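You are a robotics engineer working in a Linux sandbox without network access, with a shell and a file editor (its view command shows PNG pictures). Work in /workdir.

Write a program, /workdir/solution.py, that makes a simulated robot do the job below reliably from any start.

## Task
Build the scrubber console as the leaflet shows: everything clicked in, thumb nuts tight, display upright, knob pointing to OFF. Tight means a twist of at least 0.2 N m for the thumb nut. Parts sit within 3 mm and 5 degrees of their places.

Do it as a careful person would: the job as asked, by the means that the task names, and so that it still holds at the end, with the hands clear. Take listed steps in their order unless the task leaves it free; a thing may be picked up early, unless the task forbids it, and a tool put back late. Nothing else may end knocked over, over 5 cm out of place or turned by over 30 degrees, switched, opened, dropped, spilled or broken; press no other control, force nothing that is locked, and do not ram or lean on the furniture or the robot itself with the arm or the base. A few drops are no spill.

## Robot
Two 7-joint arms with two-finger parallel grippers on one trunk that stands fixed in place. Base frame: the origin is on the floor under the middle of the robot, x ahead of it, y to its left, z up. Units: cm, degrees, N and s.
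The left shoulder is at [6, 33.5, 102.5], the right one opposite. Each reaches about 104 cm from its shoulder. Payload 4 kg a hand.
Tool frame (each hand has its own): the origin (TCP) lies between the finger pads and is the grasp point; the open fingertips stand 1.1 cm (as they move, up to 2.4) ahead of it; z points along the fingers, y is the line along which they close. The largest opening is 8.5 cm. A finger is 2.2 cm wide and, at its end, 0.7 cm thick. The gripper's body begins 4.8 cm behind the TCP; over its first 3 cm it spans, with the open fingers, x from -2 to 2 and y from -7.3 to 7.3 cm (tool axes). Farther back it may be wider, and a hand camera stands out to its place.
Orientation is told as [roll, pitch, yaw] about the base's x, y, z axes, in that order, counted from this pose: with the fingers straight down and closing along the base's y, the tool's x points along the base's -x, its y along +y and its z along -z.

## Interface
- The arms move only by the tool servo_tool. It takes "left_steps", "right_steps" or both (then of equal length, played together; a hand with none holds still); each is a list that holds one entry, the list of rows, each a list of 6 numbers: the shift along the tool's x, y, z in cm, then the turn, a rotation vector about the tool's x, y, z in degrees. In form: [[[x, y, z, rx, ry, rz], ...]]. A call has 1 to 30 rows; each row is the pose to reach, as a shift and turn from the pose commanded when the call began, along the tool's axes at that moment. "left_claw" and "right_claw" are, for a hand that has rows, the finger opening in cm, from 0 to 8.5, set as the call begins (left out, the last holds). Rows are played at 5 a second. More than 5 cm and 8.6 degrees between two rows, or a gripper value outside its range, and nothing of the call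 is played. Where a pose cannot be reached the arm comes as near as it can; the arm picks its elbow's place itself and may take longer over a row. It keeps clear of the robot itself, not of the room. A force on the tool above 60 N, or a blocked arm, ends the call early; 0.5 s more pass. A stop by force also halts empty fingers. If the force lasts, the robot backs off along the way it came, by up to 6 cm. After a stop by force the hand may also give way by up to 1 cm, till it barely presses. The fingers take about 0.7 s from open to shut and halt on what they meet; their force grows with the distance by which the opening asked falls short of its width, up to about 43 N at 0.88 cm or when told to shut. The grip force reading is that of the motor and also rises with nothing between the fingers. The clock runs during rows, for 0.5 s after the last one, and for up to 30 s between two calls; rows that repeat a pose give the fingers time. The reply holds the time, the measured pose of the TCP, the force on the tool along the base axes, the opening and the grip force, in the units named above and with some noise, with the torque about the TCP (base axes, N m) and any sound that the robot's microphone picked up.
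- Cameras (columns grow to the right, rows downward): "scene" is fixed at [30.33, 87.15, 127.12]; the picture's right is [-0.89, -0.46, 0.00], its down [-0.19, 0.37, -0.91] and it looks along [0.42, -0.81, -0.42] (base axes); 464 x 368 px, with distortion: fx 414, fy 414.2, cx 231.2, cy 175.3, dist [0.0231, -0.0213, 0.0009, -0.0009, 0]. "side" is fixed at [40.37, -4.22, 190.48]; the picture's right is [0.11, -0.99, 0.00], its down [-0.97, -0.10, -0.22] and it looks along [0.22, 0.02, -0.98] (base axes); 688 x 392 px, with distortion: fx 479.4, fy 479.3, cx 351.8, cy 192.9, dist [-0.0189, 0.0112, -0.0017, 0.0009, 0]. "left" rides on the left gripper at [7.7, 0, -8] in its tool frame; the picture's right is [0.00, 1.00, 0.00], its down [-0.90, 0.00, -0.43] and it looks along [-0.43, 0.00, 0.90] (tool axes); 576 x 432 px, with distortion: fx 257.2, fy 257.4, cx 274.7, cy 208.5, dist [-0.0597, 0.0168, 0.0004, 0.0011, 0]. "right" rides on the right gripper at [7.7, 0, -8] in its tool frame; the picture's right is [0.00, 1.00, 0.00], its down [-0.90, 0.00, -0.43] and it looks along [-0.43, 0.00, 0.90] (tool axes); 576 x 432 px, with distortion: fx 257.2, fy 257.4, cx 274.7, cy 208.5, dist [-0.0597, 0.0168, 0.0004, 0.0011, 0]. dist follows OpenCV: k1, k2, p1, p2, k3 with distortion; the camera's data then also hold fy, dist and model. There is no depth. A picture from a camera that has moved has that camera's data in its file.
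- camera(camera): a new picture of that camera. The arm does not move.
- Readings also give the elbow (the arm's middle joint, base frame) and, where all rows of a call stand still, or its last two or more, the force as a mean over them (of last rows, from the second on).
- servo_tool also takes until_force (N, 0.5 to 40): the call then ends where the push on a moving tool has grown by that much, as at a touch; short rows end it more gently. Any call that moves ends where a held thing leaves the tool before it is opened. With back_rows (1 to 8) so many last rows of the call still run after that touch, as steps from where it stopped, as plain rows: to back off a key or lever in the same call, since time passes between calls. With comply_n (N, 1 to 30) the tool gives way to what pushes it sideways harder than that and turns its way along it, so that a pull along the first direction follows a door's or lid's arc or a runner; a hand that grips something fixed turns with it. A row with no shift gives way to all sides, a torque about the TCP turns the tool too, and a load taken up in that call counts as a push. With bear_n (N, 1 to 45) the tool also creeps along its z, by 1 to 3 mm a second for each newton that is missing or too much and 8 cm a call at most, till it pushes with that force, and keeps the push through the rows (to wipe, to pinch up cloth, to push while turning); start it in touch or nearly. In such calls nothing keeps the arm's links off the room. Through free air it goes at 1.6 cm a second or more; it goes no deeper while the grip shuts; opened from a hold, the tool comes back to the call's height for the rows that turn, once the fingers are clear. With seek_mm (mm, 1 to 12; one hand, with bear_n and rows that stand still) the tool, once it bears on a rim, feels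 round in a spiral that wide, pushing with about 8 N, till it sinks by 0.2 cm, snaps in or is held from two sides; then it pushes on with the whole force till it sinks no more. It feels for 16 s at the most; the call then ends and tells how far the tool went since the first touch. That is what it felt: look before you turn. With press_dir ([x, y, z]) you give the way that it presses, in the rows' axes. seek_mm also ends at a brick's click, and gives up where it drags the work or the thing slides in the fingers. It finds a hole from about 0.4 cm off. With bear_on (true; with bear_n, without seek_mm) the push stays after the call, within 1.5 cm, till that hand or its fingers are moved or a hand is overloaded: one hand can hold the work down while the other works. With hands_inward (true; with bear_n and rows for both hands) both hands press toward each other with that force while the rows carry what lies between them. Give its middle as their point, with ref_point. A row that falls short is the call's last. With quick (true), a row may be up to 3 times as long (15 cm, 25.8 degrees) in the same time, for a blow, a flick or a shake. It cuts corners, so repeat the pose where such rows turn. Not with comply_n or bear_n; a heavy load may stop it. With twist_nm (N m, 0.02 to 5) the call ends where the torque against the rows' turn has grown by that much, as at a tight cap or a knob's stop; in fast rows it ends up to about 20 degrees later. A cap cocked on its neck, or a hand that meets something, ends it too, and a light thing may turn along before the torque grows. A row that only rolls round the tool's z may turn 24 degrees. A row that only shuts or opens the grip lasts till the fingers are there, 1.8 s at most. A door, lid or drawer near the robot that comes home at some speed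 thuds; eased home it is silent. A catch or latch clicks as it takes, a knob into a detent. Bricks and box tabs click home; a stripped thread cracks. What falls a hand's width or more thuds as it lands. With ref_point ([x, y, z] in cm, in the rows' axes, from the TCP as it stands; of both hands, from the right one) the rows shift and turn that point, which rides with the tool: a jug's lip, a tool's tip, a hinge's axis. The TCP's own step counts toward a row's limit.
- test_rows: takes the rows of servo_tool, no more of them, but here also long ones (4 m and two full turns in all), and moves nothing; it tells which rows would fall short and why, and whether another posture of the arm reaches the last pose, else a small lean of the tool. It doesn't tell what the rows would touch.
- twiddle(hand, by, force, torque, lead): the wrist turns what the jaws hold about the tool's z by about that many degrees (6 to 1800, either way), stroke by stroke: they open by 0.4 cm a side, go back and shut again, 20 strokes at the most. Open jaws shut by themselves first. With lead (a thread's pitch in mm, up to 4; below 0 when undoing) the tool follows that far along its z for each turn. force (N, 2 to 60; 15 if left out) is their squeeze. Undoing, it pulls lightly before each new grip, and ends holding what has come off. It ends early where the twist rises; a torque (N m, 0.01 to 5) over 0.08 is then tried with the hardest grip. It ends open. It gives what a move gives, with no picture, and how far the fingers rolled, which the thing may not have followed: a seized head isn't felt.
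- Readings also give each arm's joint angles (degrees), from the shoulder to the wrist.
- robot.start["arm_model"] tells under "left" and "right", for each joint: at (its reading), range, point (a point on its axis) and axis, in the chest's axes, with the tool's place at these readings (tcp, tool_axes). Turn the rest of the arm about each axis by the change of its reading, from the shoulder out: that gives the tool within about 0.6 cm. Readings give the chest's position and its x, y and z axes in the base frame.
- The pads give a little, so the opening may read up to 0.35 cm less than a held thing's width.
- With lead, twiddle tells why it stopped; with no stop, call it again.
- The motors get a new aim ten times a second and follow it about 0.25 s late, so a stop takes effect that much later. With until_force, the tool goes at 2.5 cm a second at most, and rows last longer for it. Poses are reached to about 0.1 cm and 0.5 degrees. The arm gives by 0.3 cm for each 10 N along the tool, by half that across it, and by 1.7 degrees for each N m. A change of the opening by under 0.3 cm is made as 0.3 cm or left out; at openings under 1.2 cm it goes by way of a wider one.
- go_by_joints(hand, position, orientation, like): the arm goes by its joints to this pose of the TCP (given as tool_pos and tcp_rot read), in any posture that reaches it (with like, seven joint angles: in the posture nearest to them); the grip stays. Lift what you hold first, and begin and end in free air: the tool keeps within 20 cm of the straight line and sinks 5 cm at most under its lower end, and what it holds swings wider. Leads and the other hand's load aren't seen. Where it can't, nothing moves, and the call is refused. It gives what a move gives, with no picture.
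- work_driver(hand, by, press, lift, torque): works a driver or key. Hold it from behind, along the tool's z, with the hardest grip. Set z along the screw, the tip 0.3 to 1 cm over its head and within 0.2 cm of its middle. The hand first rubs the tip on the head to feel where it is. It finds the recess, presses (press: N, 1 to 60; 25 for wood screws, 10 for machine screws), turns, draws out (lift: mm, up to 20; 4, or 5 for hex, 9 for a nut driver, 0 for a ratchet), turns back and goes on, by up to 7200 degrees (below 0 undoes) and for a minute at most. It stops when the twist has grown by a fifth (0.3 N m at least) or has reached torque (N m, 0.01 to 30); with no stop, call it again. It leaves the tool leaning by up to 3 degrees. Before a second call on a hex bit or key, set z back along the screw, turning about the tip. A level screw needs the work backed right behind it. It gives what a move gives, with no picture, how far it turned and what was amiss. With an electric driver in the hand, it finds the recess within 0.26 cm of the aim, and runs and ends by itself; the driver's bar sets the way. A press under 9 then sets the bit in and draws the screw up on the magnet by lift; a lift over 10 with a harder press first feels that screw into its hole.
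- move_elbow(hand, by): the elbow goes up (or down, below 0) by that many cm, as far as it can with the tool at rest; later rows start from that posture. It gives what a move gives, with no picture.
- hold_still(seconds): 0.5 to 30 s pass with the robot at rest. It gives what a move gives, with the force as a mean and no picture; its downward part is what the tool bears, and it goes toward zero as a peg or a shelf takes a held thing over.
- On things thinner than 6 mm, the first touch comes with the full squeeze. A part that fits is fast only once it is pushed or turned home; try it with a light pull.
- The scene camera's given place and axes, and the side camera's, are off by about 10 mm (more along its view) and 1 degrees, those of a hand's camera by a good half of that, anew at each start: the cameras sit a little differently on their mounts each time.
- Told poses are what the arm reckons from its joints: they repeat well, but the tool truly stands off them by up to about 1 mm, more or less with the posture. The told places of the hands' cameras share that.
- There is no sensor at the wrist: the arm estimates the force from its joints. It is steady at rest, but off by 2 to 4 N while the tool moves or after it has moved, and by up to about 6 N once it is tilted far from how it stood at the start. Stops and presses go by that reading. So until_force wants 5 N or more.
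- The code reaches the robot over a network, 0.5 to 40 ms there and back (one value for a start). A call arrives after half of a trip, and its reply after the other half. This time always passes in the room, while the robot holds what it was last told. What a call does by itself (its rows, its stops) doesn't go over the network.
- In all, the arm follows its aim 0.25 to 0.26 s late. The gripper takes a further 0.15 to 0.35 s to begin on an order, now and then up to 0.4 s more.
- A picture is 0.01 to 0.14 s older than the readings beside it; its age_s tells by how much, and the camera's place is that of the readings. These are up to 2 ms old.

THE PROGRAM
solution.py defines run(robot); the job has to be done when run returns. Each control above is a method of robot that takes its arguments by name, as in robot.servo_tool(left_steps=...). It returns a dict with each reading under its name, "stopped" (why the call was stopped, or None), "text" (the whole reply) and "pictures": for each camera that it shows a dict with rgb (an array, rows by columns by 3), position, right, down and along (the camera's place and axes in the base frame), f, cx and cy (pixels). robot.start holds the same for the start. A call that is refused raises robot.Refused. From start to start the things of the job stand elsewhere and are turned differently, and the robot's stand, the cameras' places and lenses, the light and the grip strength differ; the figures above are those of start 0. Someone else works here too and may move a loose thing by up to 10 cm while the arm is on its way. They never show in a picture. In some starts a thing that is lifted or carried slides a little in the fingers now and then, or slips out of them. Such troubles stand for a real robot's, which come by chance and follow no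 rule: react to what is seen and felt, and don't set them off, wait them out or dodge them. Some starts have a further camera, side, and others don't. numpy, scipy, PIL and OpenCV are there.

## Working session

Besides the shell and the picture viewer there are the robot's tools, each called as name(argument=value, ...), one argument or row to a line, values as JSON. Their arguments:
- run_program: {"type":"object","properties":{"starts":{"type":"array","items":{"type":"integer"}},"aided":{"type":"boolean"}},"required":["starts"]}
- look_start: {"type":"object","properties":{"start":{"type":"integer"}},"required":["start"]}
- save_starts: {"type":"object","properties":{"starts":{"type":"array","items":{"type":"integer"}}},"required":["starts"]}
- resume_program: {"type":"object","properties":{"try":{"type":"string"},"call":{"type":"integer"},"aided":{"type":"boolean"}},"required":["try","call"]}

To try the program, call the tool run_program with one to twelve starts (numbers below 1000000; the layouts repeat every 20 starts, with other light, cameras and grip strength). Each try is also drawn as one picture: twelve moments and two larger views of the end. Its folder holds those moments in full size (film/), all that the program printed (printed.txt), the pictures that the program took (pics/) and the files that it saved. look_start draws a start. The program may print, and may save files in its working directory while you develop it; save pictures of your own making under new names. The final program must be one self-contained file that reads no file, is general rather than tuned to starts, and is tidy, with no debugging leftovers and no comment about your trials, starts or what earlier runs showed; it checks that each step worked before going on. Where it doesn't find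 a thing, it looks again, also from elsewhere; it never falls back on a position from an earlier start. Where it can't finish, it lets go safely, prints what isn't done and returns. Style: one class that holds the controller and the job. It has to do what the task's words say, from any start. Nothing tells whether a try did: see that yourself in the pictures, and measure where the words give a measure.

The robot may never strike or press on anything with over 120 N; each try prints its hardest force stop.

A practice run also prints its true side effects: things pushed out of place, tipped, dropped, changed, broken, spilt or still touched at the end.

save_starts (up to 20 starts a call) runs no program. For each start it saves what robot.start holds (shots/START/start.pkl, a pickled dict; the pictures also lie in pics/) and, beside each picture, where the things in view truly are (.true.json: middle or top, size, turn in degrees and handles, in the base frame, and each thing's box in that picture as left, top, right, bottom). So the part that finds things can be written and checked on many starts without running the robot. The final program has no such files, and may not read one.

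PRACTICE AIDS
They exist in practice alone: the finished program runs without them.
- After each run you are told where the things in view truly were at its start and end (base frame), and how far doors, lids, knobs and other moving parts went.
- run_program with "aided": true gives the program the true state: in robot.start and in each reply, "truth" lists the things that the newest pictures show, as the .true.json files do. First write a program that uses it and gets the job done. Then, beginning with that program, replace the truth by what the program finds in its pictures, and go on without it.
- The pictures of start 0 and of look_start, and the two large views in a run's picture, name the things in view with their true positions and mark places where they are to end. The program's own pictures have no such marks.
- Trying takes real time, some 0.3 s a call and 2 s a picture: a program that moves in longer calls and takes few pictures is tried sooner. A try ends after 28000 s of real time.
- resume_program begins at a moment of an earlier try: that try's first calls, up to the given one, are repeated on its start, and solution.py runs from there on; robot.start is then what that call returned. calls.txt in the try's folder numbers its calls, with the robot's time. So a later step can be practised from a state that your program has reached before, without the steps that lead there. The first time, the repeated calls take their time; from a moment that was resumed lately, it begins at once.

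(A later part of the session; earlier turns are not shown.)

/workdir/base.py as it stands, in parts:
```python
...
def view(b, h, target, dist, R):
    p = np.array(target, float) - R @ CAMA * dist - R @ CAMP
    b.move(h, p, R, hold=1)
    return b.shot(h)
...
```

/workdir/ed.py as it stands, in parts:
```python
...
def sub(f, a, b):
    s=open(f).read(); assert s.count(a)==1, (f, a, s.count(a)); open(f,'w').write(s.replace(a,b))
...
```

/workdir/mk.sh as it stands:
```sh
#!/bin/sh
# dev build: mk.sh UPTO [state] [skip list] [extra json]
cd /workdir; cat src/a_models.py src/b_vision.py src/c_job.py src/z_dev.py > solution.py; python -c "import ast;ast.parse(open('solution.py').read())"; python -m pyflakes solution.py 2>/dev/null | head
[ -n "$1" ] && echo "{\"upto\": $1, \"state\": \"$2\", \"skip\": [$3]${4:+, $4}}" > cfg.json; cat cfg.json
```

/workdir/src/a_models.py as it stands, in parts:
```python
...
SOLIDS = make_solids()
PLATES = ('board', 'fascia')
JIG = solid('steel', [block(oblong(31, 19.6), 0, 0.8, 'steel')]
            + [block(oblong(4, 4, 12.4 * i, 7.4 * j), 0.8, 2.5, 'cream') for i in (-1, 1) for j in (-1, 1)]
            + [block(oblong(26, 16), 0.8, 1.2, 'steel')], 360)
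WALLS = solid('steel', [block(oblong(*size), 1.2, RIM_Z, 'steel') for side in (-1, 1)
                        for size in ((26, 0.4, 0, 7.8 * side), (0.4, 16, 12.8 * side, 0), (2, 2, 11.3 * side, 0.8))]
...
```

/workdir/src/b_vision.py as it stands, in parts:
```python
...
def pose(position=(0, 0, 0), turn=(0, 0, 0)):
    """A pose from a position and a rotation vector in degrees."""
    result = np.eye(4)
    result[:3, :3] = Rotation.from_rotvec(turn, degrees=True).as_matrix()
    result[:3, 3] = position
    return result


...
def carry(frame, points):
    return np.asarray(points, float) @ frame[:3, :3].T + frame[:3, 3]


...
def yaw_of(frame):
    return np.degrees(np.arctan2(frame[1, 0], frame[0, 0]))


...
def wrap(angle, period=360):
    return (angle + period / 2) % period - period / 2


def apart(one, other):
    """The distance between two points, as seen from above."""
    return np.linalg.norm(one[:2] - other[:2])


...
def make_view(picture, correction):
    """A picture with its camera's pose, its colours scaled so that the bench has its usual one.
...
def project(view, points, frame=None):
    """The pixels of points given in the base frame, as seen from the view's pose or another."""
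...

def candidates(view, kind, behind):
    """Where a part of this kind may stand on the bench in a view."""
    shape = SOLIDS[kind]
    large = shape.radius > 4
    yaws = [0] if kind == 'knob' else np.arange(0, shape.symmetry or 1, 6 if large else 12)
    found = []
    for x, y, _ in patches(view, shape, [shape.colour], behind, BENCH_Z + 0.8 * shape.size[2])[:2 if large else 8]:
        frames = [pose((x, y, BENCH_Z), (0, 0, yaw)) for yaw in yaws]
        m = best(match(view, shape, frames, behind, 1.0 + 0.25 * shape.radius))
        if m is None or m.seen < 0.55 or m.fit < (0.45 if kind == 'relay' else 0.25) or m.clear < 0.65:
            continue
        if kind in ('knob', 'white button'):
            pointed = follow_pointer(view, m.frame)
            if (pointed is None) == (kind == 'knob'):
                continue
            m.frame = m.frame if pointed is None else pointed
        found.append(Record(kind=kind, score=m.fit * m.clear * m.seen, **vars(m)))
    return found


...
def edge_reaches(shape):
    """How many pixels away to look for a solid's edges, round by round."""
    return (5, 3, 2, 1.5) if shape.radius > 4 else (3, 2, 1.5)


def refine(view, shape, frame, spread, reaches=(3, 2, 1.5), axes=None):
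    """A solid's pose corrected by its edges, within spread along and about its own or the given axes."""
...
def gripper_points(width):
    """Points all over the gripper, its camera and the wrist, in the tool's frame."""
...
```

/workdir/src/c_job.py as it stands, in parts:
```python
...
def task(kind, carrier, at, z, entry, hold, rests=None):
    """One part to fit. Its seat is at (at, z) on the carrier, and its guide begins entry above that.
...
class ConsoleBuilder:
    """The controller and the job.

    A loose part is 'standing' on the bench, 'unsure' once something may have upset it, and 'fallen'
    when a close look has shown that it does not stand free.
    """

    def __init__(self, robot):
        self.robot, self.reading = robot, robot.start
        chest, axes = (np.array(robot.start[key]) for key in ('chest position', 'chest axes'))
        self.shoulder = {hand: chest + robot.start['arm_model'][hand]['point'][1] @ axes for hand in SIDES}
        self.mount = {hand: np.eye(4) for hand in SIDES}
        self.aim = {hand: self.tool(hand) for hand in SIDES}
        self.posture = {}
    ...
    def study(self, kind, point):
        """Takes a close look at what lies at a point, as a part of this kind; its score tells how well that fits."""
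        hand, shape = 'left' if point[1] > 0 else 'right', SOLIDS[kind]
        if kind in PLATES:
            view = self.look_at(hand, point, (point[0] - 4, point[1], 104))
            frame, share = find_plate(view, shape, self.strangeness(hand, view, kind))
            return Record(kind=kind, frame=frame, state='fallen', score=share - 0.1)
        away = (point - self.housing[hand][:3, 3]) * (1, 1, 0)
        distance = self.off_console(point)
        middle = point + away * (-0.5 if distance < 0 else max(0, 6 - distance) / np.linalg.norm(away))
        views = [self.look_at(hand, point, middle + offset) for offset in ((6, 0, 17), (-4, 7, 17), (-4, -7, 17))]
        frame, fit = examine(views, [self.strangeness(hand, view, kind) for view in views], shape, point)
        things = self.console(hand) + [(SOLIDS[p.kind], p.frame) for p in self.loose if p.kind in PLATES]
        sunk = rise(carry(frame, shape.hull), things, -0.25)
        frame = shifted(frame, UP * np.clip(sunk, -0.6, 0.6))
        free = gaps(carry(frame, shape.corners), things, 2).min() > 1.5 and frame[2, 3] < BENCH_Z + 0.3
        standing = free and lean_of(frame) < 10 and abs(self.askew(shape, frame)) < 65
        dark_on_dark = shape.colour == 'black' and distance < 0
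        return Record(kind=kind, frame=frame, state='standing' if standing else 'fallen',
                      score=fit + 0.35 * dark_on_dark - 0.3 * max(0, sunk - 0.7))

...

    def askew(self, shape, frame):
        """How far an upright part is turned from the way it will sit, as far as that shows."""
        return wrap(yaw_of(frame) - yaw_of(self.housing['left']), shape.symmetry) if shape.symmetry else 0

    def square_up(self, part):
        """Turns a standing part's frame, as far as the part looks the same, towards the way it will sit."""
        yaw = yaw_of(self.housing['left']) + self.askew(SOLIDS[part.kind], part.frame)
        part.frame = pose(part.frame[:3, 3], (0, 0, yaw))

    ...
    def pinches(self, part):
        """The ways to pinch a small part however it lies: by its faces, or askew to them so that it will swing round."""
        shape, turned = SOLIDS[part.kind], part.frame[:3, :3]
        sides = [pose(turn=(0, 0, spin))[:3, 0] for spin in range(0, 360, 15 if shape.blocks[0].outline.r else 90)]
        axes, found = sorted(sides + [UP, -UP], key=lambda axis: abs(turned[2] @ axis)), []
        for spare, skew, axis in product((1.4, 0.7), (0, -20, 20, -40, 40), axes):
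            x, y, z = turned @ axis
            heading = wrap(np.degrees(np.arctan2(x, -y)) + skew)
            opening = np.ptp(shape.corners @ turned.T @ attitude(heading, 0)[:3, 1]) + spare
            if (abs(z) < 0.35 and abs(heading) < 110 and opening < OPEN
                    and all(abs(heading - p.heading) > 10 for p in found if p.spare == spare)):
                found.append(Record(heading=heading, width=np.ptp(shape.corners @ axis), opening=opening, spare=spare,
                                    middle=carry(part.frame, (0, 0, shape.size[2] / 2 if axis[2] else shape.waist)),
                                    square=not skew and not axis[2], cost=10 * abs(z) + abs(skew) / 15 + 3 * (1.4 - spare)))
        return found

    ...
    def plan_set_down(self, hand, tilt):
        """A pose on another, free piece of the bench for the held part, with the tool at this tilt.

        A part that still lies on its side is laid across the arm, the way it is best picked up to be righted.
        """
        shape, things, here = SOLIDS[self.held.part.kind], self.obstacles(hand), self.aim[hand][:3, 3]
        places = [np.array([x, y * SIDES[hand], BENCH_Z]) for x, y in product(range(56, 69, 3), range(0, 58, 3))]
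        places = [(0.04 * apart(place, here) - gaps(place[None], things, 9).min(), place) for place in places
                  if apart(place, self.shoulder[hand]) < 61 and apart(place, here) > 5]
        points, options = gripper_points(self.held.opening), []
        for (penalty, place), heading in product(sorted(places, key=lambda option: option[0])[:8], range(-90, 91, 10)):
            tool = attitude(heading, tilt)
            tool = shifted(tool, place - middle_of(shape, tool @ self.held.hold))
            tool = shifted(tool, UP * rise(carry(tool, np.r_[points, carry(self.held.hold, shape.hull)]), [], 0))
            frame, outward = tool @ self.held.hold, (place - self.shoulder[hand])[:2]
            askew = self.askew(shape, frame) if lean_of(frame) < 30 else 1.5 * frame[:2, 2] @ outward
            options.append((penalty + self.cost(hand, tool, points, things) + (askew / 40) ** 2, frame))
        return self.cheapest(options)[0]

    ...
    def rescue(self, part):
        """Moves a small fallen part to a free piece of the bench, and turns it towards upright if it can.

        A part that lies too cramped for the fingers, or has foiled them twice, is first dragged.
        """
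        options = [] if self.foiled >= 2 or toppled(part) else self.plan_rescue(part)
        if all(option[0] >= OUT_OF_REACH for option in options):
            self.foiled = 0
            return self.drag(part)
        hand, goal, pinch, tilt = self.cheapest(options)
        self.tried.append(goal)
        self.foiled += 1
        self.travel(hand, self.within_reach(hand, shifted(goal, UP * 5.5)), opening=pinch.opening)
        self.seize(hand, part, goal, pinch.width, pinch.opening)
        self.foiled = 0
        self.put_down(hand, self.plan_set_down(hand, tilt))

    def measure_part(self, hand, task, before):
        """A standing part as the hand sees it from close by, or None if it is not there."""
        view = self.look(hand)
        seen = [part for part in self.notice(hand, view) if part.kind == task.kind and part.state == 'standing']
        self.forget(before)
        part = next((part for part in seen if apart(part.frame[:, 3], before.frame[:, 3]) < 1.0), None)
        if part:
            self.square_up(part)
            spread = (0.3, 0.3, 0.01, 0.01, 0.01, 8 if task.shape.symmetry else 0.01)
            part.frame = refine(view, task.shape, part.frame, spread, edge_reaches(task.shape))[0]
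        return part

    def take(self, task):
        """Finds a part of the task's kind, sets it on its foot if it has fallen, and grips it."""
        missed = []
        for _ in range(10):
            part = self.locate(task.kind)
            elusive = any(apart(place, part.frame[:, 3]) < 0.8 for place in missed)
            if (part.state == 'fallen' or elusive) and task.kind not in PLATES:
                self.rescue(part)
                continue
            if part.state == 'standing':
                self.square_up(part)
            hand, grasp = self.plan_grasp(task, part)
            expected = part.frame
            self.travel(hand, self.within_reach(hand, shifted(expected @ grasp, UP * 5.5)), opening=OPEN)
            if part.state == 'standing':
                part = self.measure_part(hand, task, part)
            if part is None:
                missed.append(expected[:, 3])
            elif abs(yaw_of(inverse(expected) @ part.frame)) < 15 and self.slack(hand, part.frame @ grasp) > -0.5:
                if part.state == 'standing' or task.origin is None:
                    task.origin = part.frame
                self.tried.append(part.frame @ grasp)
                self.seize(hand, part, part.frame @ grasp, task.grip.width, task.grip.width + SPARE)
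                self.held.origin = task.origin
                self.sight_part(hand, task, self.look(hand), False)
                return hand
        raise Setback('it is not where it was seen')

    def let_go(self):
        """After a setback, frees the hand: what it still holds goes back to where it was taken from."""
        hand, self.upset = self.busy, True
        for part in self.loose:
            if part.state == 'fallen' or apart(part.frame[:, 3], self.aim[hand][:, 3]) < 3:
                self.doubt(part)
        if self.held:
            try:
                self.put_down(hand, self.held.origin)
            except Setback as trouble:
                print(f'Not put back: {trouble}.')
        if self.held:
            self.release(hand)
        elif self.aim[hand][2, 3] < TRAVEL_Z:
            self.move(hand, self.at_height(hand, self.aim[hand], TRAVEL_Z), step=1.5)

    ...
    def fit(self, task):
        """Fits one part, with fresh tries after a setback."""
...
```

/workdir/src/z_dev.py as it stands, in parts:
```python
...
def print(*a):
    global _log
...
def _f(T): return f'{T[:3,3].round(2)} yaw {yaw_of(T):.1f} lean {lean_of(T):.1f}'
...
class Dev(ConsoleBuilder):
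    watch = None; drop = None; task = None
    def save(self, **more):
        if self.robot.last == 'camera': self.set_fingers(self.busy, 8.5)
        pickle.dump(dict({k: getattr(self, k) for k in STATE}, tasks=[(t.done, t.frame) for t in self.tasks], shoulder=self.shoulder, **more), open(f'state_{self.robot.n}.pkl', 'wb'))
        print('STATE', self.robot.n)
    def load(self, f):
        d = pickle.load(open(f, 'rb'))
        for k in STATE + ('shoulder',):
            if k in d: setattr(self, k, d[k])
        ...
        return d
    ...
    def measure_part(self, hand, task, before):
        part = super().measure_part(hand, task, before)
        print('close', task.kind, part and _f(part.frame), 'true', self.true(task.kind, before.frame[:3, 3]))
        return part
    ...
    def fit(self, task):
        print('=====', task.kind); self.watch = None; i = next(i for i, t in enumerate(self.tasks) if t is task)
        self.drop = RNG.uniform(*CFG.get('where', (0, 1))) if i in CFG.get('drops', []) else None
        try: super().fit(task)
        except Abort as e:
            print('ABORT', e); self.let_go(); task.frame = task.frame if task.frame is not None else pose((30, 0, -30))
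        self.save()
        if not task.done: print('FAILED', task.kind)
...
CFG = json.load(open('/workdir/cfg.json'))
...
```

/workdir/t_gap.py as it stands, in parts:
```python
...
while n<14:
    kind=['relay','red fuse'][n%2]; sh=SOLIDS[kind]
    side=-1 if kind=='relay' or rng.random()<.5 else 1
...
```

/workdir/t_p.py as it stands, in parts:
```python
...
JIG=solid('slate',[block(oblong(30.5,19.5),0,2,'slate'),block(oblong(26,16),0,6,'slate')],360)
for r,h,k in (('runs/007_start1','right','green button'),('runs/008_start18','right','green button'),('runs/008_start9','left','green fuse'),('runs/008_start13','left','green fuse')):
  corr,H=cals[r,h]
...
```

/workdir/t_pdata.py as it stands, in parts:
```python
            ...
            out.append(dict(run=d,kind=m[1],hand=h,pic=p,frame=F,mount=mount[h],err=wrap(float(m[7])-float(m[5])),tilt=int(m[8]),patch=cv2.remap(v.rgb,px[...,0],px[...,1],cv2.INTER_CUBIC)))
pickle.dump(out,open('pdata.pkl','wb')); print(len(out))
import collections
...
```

View /workdir/v/a.png

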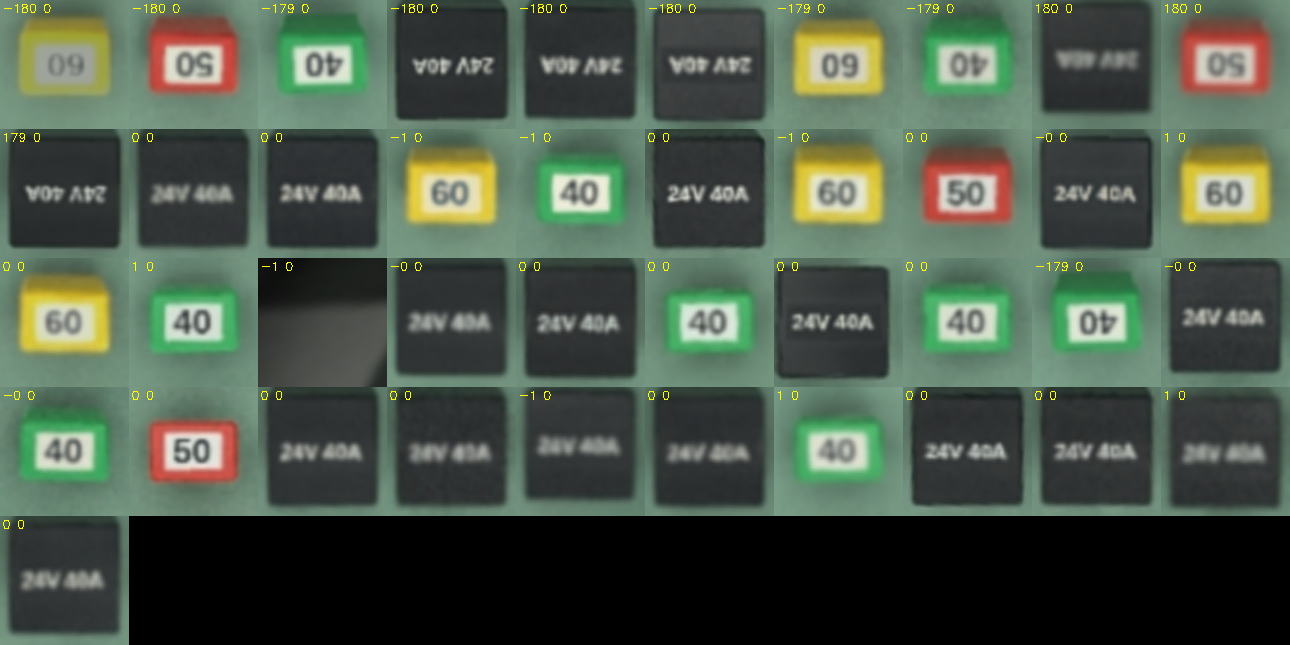

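```bash
cd /workdir && cat > t_print.py <<'EOF'
import pickle, numpy as np, cv2, collections, itertools
D=[o for o in pickle.load(open('pdata.pkl','rb')) if o['patch'][50:78,40:88].std()>8]
print(len(D), cv2.__version__)
S=40
TXT={'relay':('24V 40A',2.04,0.38,1),'yellow fuse':('60',0.93,0.63,-1),'red fuse':('50',0.93,0.63,-1),'green fuse':('40',0.95,0.63,-1)}
def band(im,a,b): return cv2.GaussianBlur(im,(0,0),a)-cv2.GaussianBlur(im,(0,0),b)
def lettering(kind,font,th):
    t,w,h,sg=TXT[kind]; im=np.zeros((120,600),np.uint8)
    cv2.putText(im,t,(20,95),font,3,255,th)
    x,y,ww,hh=cv2.boundingRect(im); im=cv2.resize(im[y:y+hh,x:x+ww].astype('f4'),(round(w*S),round(h*S)),interpolation=cv2.INTER_AREA)
    return sg*np.pad(im,3)
def score(p,t):
    h,w=t.shape; m=6; c=p[64-h//2-m:64+h//2+m+1,64-w//2-m:64+w//2+m+1]
    up,dn=[cv2.matchTemplate(c,np.ascontiguousarray(x),cv2.TM_CCOEFF_NORMED).max() for x in (t,t[::-1,::-1])]
    return up,dn
for font,th,a,b in itertools.product((0,2),(8,12),(1.2,2.0),(0,3.5)):
    res=collections.defaultdict(list)
    for o in D:
        t=lettering(o['kind'],font,th); p=o['patch'].mean(2).astype('f4')
        if b: t=band(t,a,b); p=band(p,0.5,b)
        else: t=cv2.GaussianBlur(t,(0,0),a)
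        up,dn=score(p,t)
        if abs(o['err'])>90: up,dn=dn,up
        res[o['kind']].append((up-dn,up))
    print(font,th,a,b,' | '.join(f"{k[:3]} min {np.min([x[0] for x in v]):.2f} med {np.median([x[0] for x in v]):.2f} up {np.min([x[1] for x in v]):.2f}" for k,v in sorted(res.items())))
print('remembered')
for b in (0,2.5,3.5):
    res=collections.defaultdict(list)
    for o in D:
        for r in D:
            if r is o or r['kind']!=o['kind'] or abs(r['err'])>90: continue
            _,w,h,_=TXT[o['kind']]; w,h=round(w*S/2)+2,round(h*S/2)+2
            f=(lambda x: band(x,0.8,b)) if b else (lambda x:x)
            t=f(r['patch'].mean(2).astype('f4'))[64-h:65+h,64-w:65+w]
            up,dn=score(f(o['patch'].mean(2).astype('f4')),t)
            if abs(o['err'])>90: up,dn=dn,up
            res[o['kind'],r['run']==o['run']].append((up-dn,up))
    print(b,' | '.join(f"{k[0][:3]}{int(k[1])} min {np.min([x[0] for x in v]):.2f} med {np.median([x[0] for x in v]):.2f}" for k,v in sorted(res.items())))
EOF
python t_print.py
```

```text
228 4.12.0
0 8 1.2 0 gre min 0.34 med 0.40 up 0.73 | red min 0.18 med 0.22 up 0.68 | rel min 0.08 med 0.16 up 0.70 | yel min 0.11 med 0.15 up 0.68
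0 8 1.2 3.5 gre min 0.33 med 0.40 up 0.65 | red min 0.19 med 0.23 up 0.68 | rel min 0.12 med 0.21 up 0.51 | yel min 0.10 med 0.14 up 0.68
0 8 2.0 0 gre min 0.34 med 0.40 up 0.82 | red min 0.21 med 0.25 up 0.77 | rel min 0.09 med 0.16 up 0.81 | yel min 0.12 med 0.17 up 0.79
0 8 2.0 3.5 gre min 0.37 med 0.43 up 0.76 | red min 0.22 med 0.26 up 0.78 | rel min 0.16 med 0.26 up 0.65 | yel min 0.12 med 0.16 up 0.78
0 12 1.2 0 gre min 0.35 med 0.41 up 0.83 | red min 0.18 med 0.22 up 0.80 | rel min 0.08 med 0.15 up 0.75 | yel min 0.11 med 0.14 up 0.82
0 12 1.2 3.5 gre min 0.37 med 0.44 up 0.76 | red min 0.21 med 0.25 up 0.80 | rel min 0.13 med 0.23 up 0.55 | yel min 0.11 med 0.14 up 0.80
0 12 2.0 0 gre min 0.33 med 0.39 up 0.88 | red min 0.18 med 0.22 up 0.86 | rel min 0.08 med 0.15 up 0.84 | yel min 0.11 med 0.15 up 0.86
0 12 2.0 3.5 gre min 0.39 med 0.45 up 0.83 | red min 0.23 med 0.26 up 0.87 | rel min 0.16 med 0.25 up 0.68 | yel min 0.12 med 0.16 up 0.84
2 8 1.2 0 gre min 0.33 med 0.40 up 0.81 | red min 0.19 med 0.24 up 0.78 | rel min 0.08 med 0.14 up 0.71 | yel min 0.12 med 0.15 up 0.79
2 8 1.2 3.5 gre min 0.33 med 0.42 up 0.75 | red min 0.21 med 0.26 up 0.77 | rel min 0.12 med 0.20 up 0.51 | yel min 0.12 med 0.15 up 0.77
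2 8 2.0 0 gre min 0.31 med 0.39 up 0.88 | red min 0.21 med 0.25 up 0.87 | rel min 0.08 med 0.14 up 0.81 | yel min 0.12 med 0.16 up 0.85
2 8 2.0 3.5 gre min 0.36 med 0.43 up 0.82 | red min 0.24 med 0.28 up 0.85 | rel min 0.14 med 0.23 up 0.63 | yel min 0.13 med 0.17 up 0.84
2 12 1.2 0 gre min 0.32 med 0.39 up 0.89 | red min 0.18 med 0.21 up 0.88 | rel min 0.07 med 0.13 up 0.76 | yel min 0.11 med 0.14 up 0.88
2 12 1.2 3.5 gre min 0.36 med 0.44 up 0.82 | red min 0.22 med 0.27 up 0.85 | rel min 0.12 med 0.21 up 0.56 | yel min 0.13 med 0.15 up 0.84
2 12 2.0 0 gre min 0.29 med 0.35 up 0.89 | red min 0.17 med 0.21 up 0.92 | rel min 0.07 med 0.13 up 0.84 | yel min 0.11 med 0.14 up 0.89
2 12 2.0 3.5 gre min 0.37 med 0.43 up 0.86 | red min 0.23 med 0.27 up 0.90 | rel min 0.13 med 0.23 up 0.67 | yel min 0.13 med 0.16 up 0.87
remembered
0 gre0 min 0.24 med 0.34 | gre1 min 0.25 med 0.35 | red0 min 0.15 med 0.23 | red1 min 0.19 med 0.23 | rel0 min -0.37 med 0.13 | rel1 min -0.32 med 0.14 | yel0 min 0.07 med 0.12 | yel1 min 0.10 med 0.13
2.5 gre0 min 0.34 med 0.46 | gre1 min 0.41 med 0.45 | red0 min 0.23 med 0.31 | red1 min 0.26 med 0.31 | rel0 min -0.30 med 0.33 | rel1 min -0.32 med 0.35 | yel0 min 0.08 med 0.15 | yel1 min 0.12 med 0.15
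3.5 gre0 min 0.34 med 0.45 | gre1 min 0.41 med 0.44 | red0 min 0.22 med 0.30 | red1 min 0.26 med 0.30 | rel0 min -0.29 med 0.30 | rel1 min -0.31 med 0.31 | yel0 min 0.09 med 0.15 | yel1 min 0.12 med 0.15
```

```bash
cd /workdir && cat ed.py && python - <<'EOF'
from ed import *
sub(A,"""PLATES = ('board', 'fascia')
""","""PLATES = ('board', 'fascia')
PRINTS = {'relay': Record(text='24V 40A', size=(2.04, 0.38), ink=1),
          **{colour + ' fuse': Record(text=text, size=(0.94, 0.63), ink=-1)
             for colour, text in (('green', '40'), ('red', '50'), ('yellow', '60'))}}
""")
sub(B,"""def candidates(view, kind, behind):""",'''def reads_reversed(view, part, scale=40):
    """Whether the print on a part's top, in light ink (1) or dark (-1), is seen to stand on its head."""
    label = PRINTS[part.kind]
    letters = cv2.putText(np.zeros((120, 600), np.uint8), label.text, (20, 95), cv2.FONT_HERSHEY_SIMPLEX, 3, 255, 10)
    x, y, w, h = cv2.boundingRect(letters)
    letters = cv2.resize(letters[y:y + h, x:x + w], [round(scale * s) for s in label.size], interpolation=cv2.INTER_AREA)
    letters = cv2.GaussianBlur(np.pad(letters, 3) * np.float32(label.ink), (0, 0), 2)
    down, across = (np.arange(-n / 2 - 5.5, n / 2 + 6) / scale for n in letters.shape)
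    top = carry(part.frame, [(x, -y, SOLIDS[part.kind].size[2]) for y, x in product(down, across)])
    pixels = project(view, top).reshape(len(down), len(across), 2).astype(np.float32)
    seen = cv2.remap(view.rgb.mean(2), pixels, None, cv2.INTER_CUBIC)
    upright, turned = (cv2.matchTemplate(seen, np.rot90(letters, k).copy(), cv2.TM_CCOEFF_NORMED).max() for k in (0, 2))
    return turned > max(0.65, upright + 0.03)


def candidates(view, kind, behind):''')
sub(C,"""    A loose part is 'standing' on the bench, 'unsure' once something may have upset it, and 'fallen'
    when a close look has shown that it does not stand free.
""","""    A loose part is 'standing' on the bench, 'unsure' once something may have upset it, 'fallen' when
    a close look has shown that it does not stand free, and 'reversed' if its print is the wrong way round.
""")
sub(C,"abs(self.askew(shape, frame)) < 65","abs(self.askew(frame, shape.symmetry)) < 65")
sub(C,"""    def askew(self, shape, frame):
        \"\"\"How far an upright part is turned from the way it will sit, as far as that shows.\"\"\"
        return wrap(yaw_of(frame) - yaw_of(self.housing['left']), shape.symmetry) if shape.symmetry else 0
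""","""    def askew(self, frame, symmetry):
        \"\"\"How far an upright part is turned from the way it will sit, as far as that shows.\"\"\"
        return wrap(yaw_of(frame) - yaw_of(self.housing['left']), symmetry) if symmetry else 0
""")
sub(C,"self.askew(SOLIDS[part.kind], part.frame)","self.askew(part.frame, SOLIDS[part.kind].symmetry)")
sub(C,"""        \"\"\"The ways to pinch a small part however it lies: by its faces, or askew to them so that it will swing round.\"\"\"
        shape, turned = SOLIDS[part.kind], part.frame[:3, :3]
        sides = [pose(turn=(0, 0, spin))[:3, 0] for spin in range(0, 360, 15 if shape.blocks[0].outline.r else 90)]
""","""        \"\"\"The ways to pinch a small part however it lies: by its faces, or askew to them so that it will swing round.

        A reversed part is taken by its front and back, which leaves the hand half a turn to go.
        \"\"\"
        shape, turned = SOLIDS[part.kind], part.frame[:3, :3]
        spins = (90, 270) if part.state == 'reversed' else range(0, 360, 15 if shape.blocks[0].outline.r else 90)
        sides = [pose(turn=(0, 0, spin))[:3, 0] for spin in spins]
""")
sub(C,"""        points, options = gripper_points(self.held.opening), []
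        for (penalty""","""        points, options = gripper_points(self.held.opening), []
        symmetry = 360 if self.held.part.state == 'reversed' else shape.symmetry
        for (penalty""")
sub(C,"askew = self.askew(shape, frame) if lean_of","askew = self.askew(frame, symmetry) if lean_of")
sub(C,"""            part.frame = refine(view, task.shape, part.frame, spread, edge_reaches(task.shape))[0]
        return part
""","""            part.frame = refine(view, task.shape, part.frame, spread, edge_reaches(task.shape))[0]
            if part.kind in PRINTS and reads_reversed(view, part):
                part.frame, part.state = part.frame @ pose(turn=(0, 0, 180)), 'reversed'
        return part
""")
sub(C,"""                missed.append(expected[:, 3])
            elif abs(""","""                missed.append(expected[:, 3])
            elif part.state == 'reversed':
                self.rescue(part)
            elif abs(""")
sub(C,"if part.state == 'fallen' or apart(part.frame[:, 3], self.aim[hand][:, 3]) < 3:","if part.state != 'standing' or apart(part.frame[:, 3], self.aim[hand][:, 3]) < 3:")
sub(C,"\"\"\"Finds a part of the task's kind, sets it on its foot if it has fallen, and grips it.\"\"\"","\"\"\"Finds a part of the task's kind, sets it right if it has fallen or is reversed, and grips it.\"\"\"")
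sub(C,"\"\"\"Moves a small fallen part to a free piece of the bench, and turns it towards upright if it can.","\"\"\"Moves a small fallen or reversed part to a free piece of the bench, and turns it the right way as far as it can.")
# dev: pretend once that an upright print is reversed, so that the part really gets turned the wrong way round
sub(D,"""        print('close', task.kind, part and _f(part.frame), 'true'""","""        if part and self.flip and part.state == 'standing':
            self.flip = False; part.frame, part.state = part.frame @ pose(turn=(0, 0, 180)), 'reversed'; print('FLIPPING on purpose')
        elif part and part.state == 'reversed': print('REVERSED', task.kind)
        print('close', task.kind, part and _f(part.frame), 'true'""")
sub(D,"    watch = None; drop = None; task = None","    watch = None; drop = None; task = None; flip = False")
sub(D,"        try: super().fit(task)\n","        self.flip = i in CFG.get('flips', [])\n        try: super().fit(task)\n")
EOF
grep -n "askew(" src/*.py | cut -c1-150
cat > t_print2.py <<'EOF'
import pickle, json, collections
from PIL import Image
exec(open('src/a_models.py').read()); exec(open('src/b_vision.py').read())
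res=collections.Counter()
for o in pickle.load(open('pdata.pkl','rb')):
    j=json.load(open(o['pic'][:-3]+'json')); j['rgb']=np.array(Image.open(o['pic']).convert('RGB')); v=make_view(j,o['mount'])
    legible=o['patch'][50:78,40:88].std()>8
    if not legible: print('illegible',o['pic'],o['kind'],o['hand'])
    for spin in (0,180):
        for d in ((0,0,0),(0.08,-0.08,3),(-0.08,0.08,-3)):
            r=reads_reversed(v,Record(kind=o['kind'],frame=o['frame']@pose((d[0],d[1],0),(0,0,spin+d[2]))))
            res[bool(legible),d[2]!=0,'truly reversed' if abs(wrap(o['err']-spin))>90 else 'truly upright',bool(r)]+=1
for k in sorted(res): print(k,res[k])
EOF
python t_print2.py
```

```text
A,B,C,D='src/a_models.py','src/b_vision.py','src/c_job.py','src/z_dev.py'
def sub(f, a, b):
    s=open(f).read(); assert s.count(a)==1, (f, a, s.count(a)); open(f,'w').write(s.replace(a,b))
def span(f, a, b, new):
    s=open(f).read(); i=s.index(a); j=s.index(b,i); open(f,'w').write(s[:i]+new+s[j:])
src/c_job.py:334:        standing = free and lean_of(frame) < 10 and abs(self.askew(frame, shape.symmetry)) < 65
src/c_job.py:384:    def askew(self, frame, symmetry):
src/c_job.py:390:        yaw = yaw_of(self.housing['left']) + self.askew(part.frame, SOLIDS[part.kind].symmetry)
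src/c_job.py:517:            askew = self.askew(frame, symmetry) if lean_of(frame) < 30 else 1.5 * frame[:2, 2] @ outward
illegible runs/043_start2001/pics/1064_right.png relay left
illegible runs/043_start2001/pics/1074_right.png yellow fuse left
illegible runs/043_start2001/pics/1084_right.png red fuse left
illegible runs/043_start2001/pics/639_left.png green fuse left
(False, False, 'truly reversed', False) 4
(False, False, 'truly upright', False) 4
(False, True, 'truly reversed', False) 8
(False, True, 'truly upright', False) 8
(True, False, 'truly reversed', True) 228
(True, False, 'truly upright', False) 228
(True, True, 'truly reversed', False) 3
(True, True, 'truly reversed', True) 453
(True, True, 'truly upright', False) 456
```

```bash
cd /workdir && ./mk.sh 6 "" "" '"cap":2200,"flips":[1,2,3,4,5],"per":{"2032":{"flips":[],"drops":[1,2,3,4,5]},"2033":{"flips":[],"drops":[1,2,3,4,5]},"2034":{"flips":[],"drops":[1,2,3,4,5]},"2035":{"flips":[],"drops":[1,2,3,4,5]}}'
```

```text
{"upto": 6, "state": "", "skip": [], "cap":2200,"flips":[1,2,3,4,5],"per":{"2032":{"flips":[],"drops":[1,2,3,4,5]},"2033":{"flips":[],"drops":[1,2,3,4,5]},"2034":{"flips":[],"drops":[1,2,3,4,5]},"2035":{"flips":[],"drops":[1,2,3,4,5]}}}
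```

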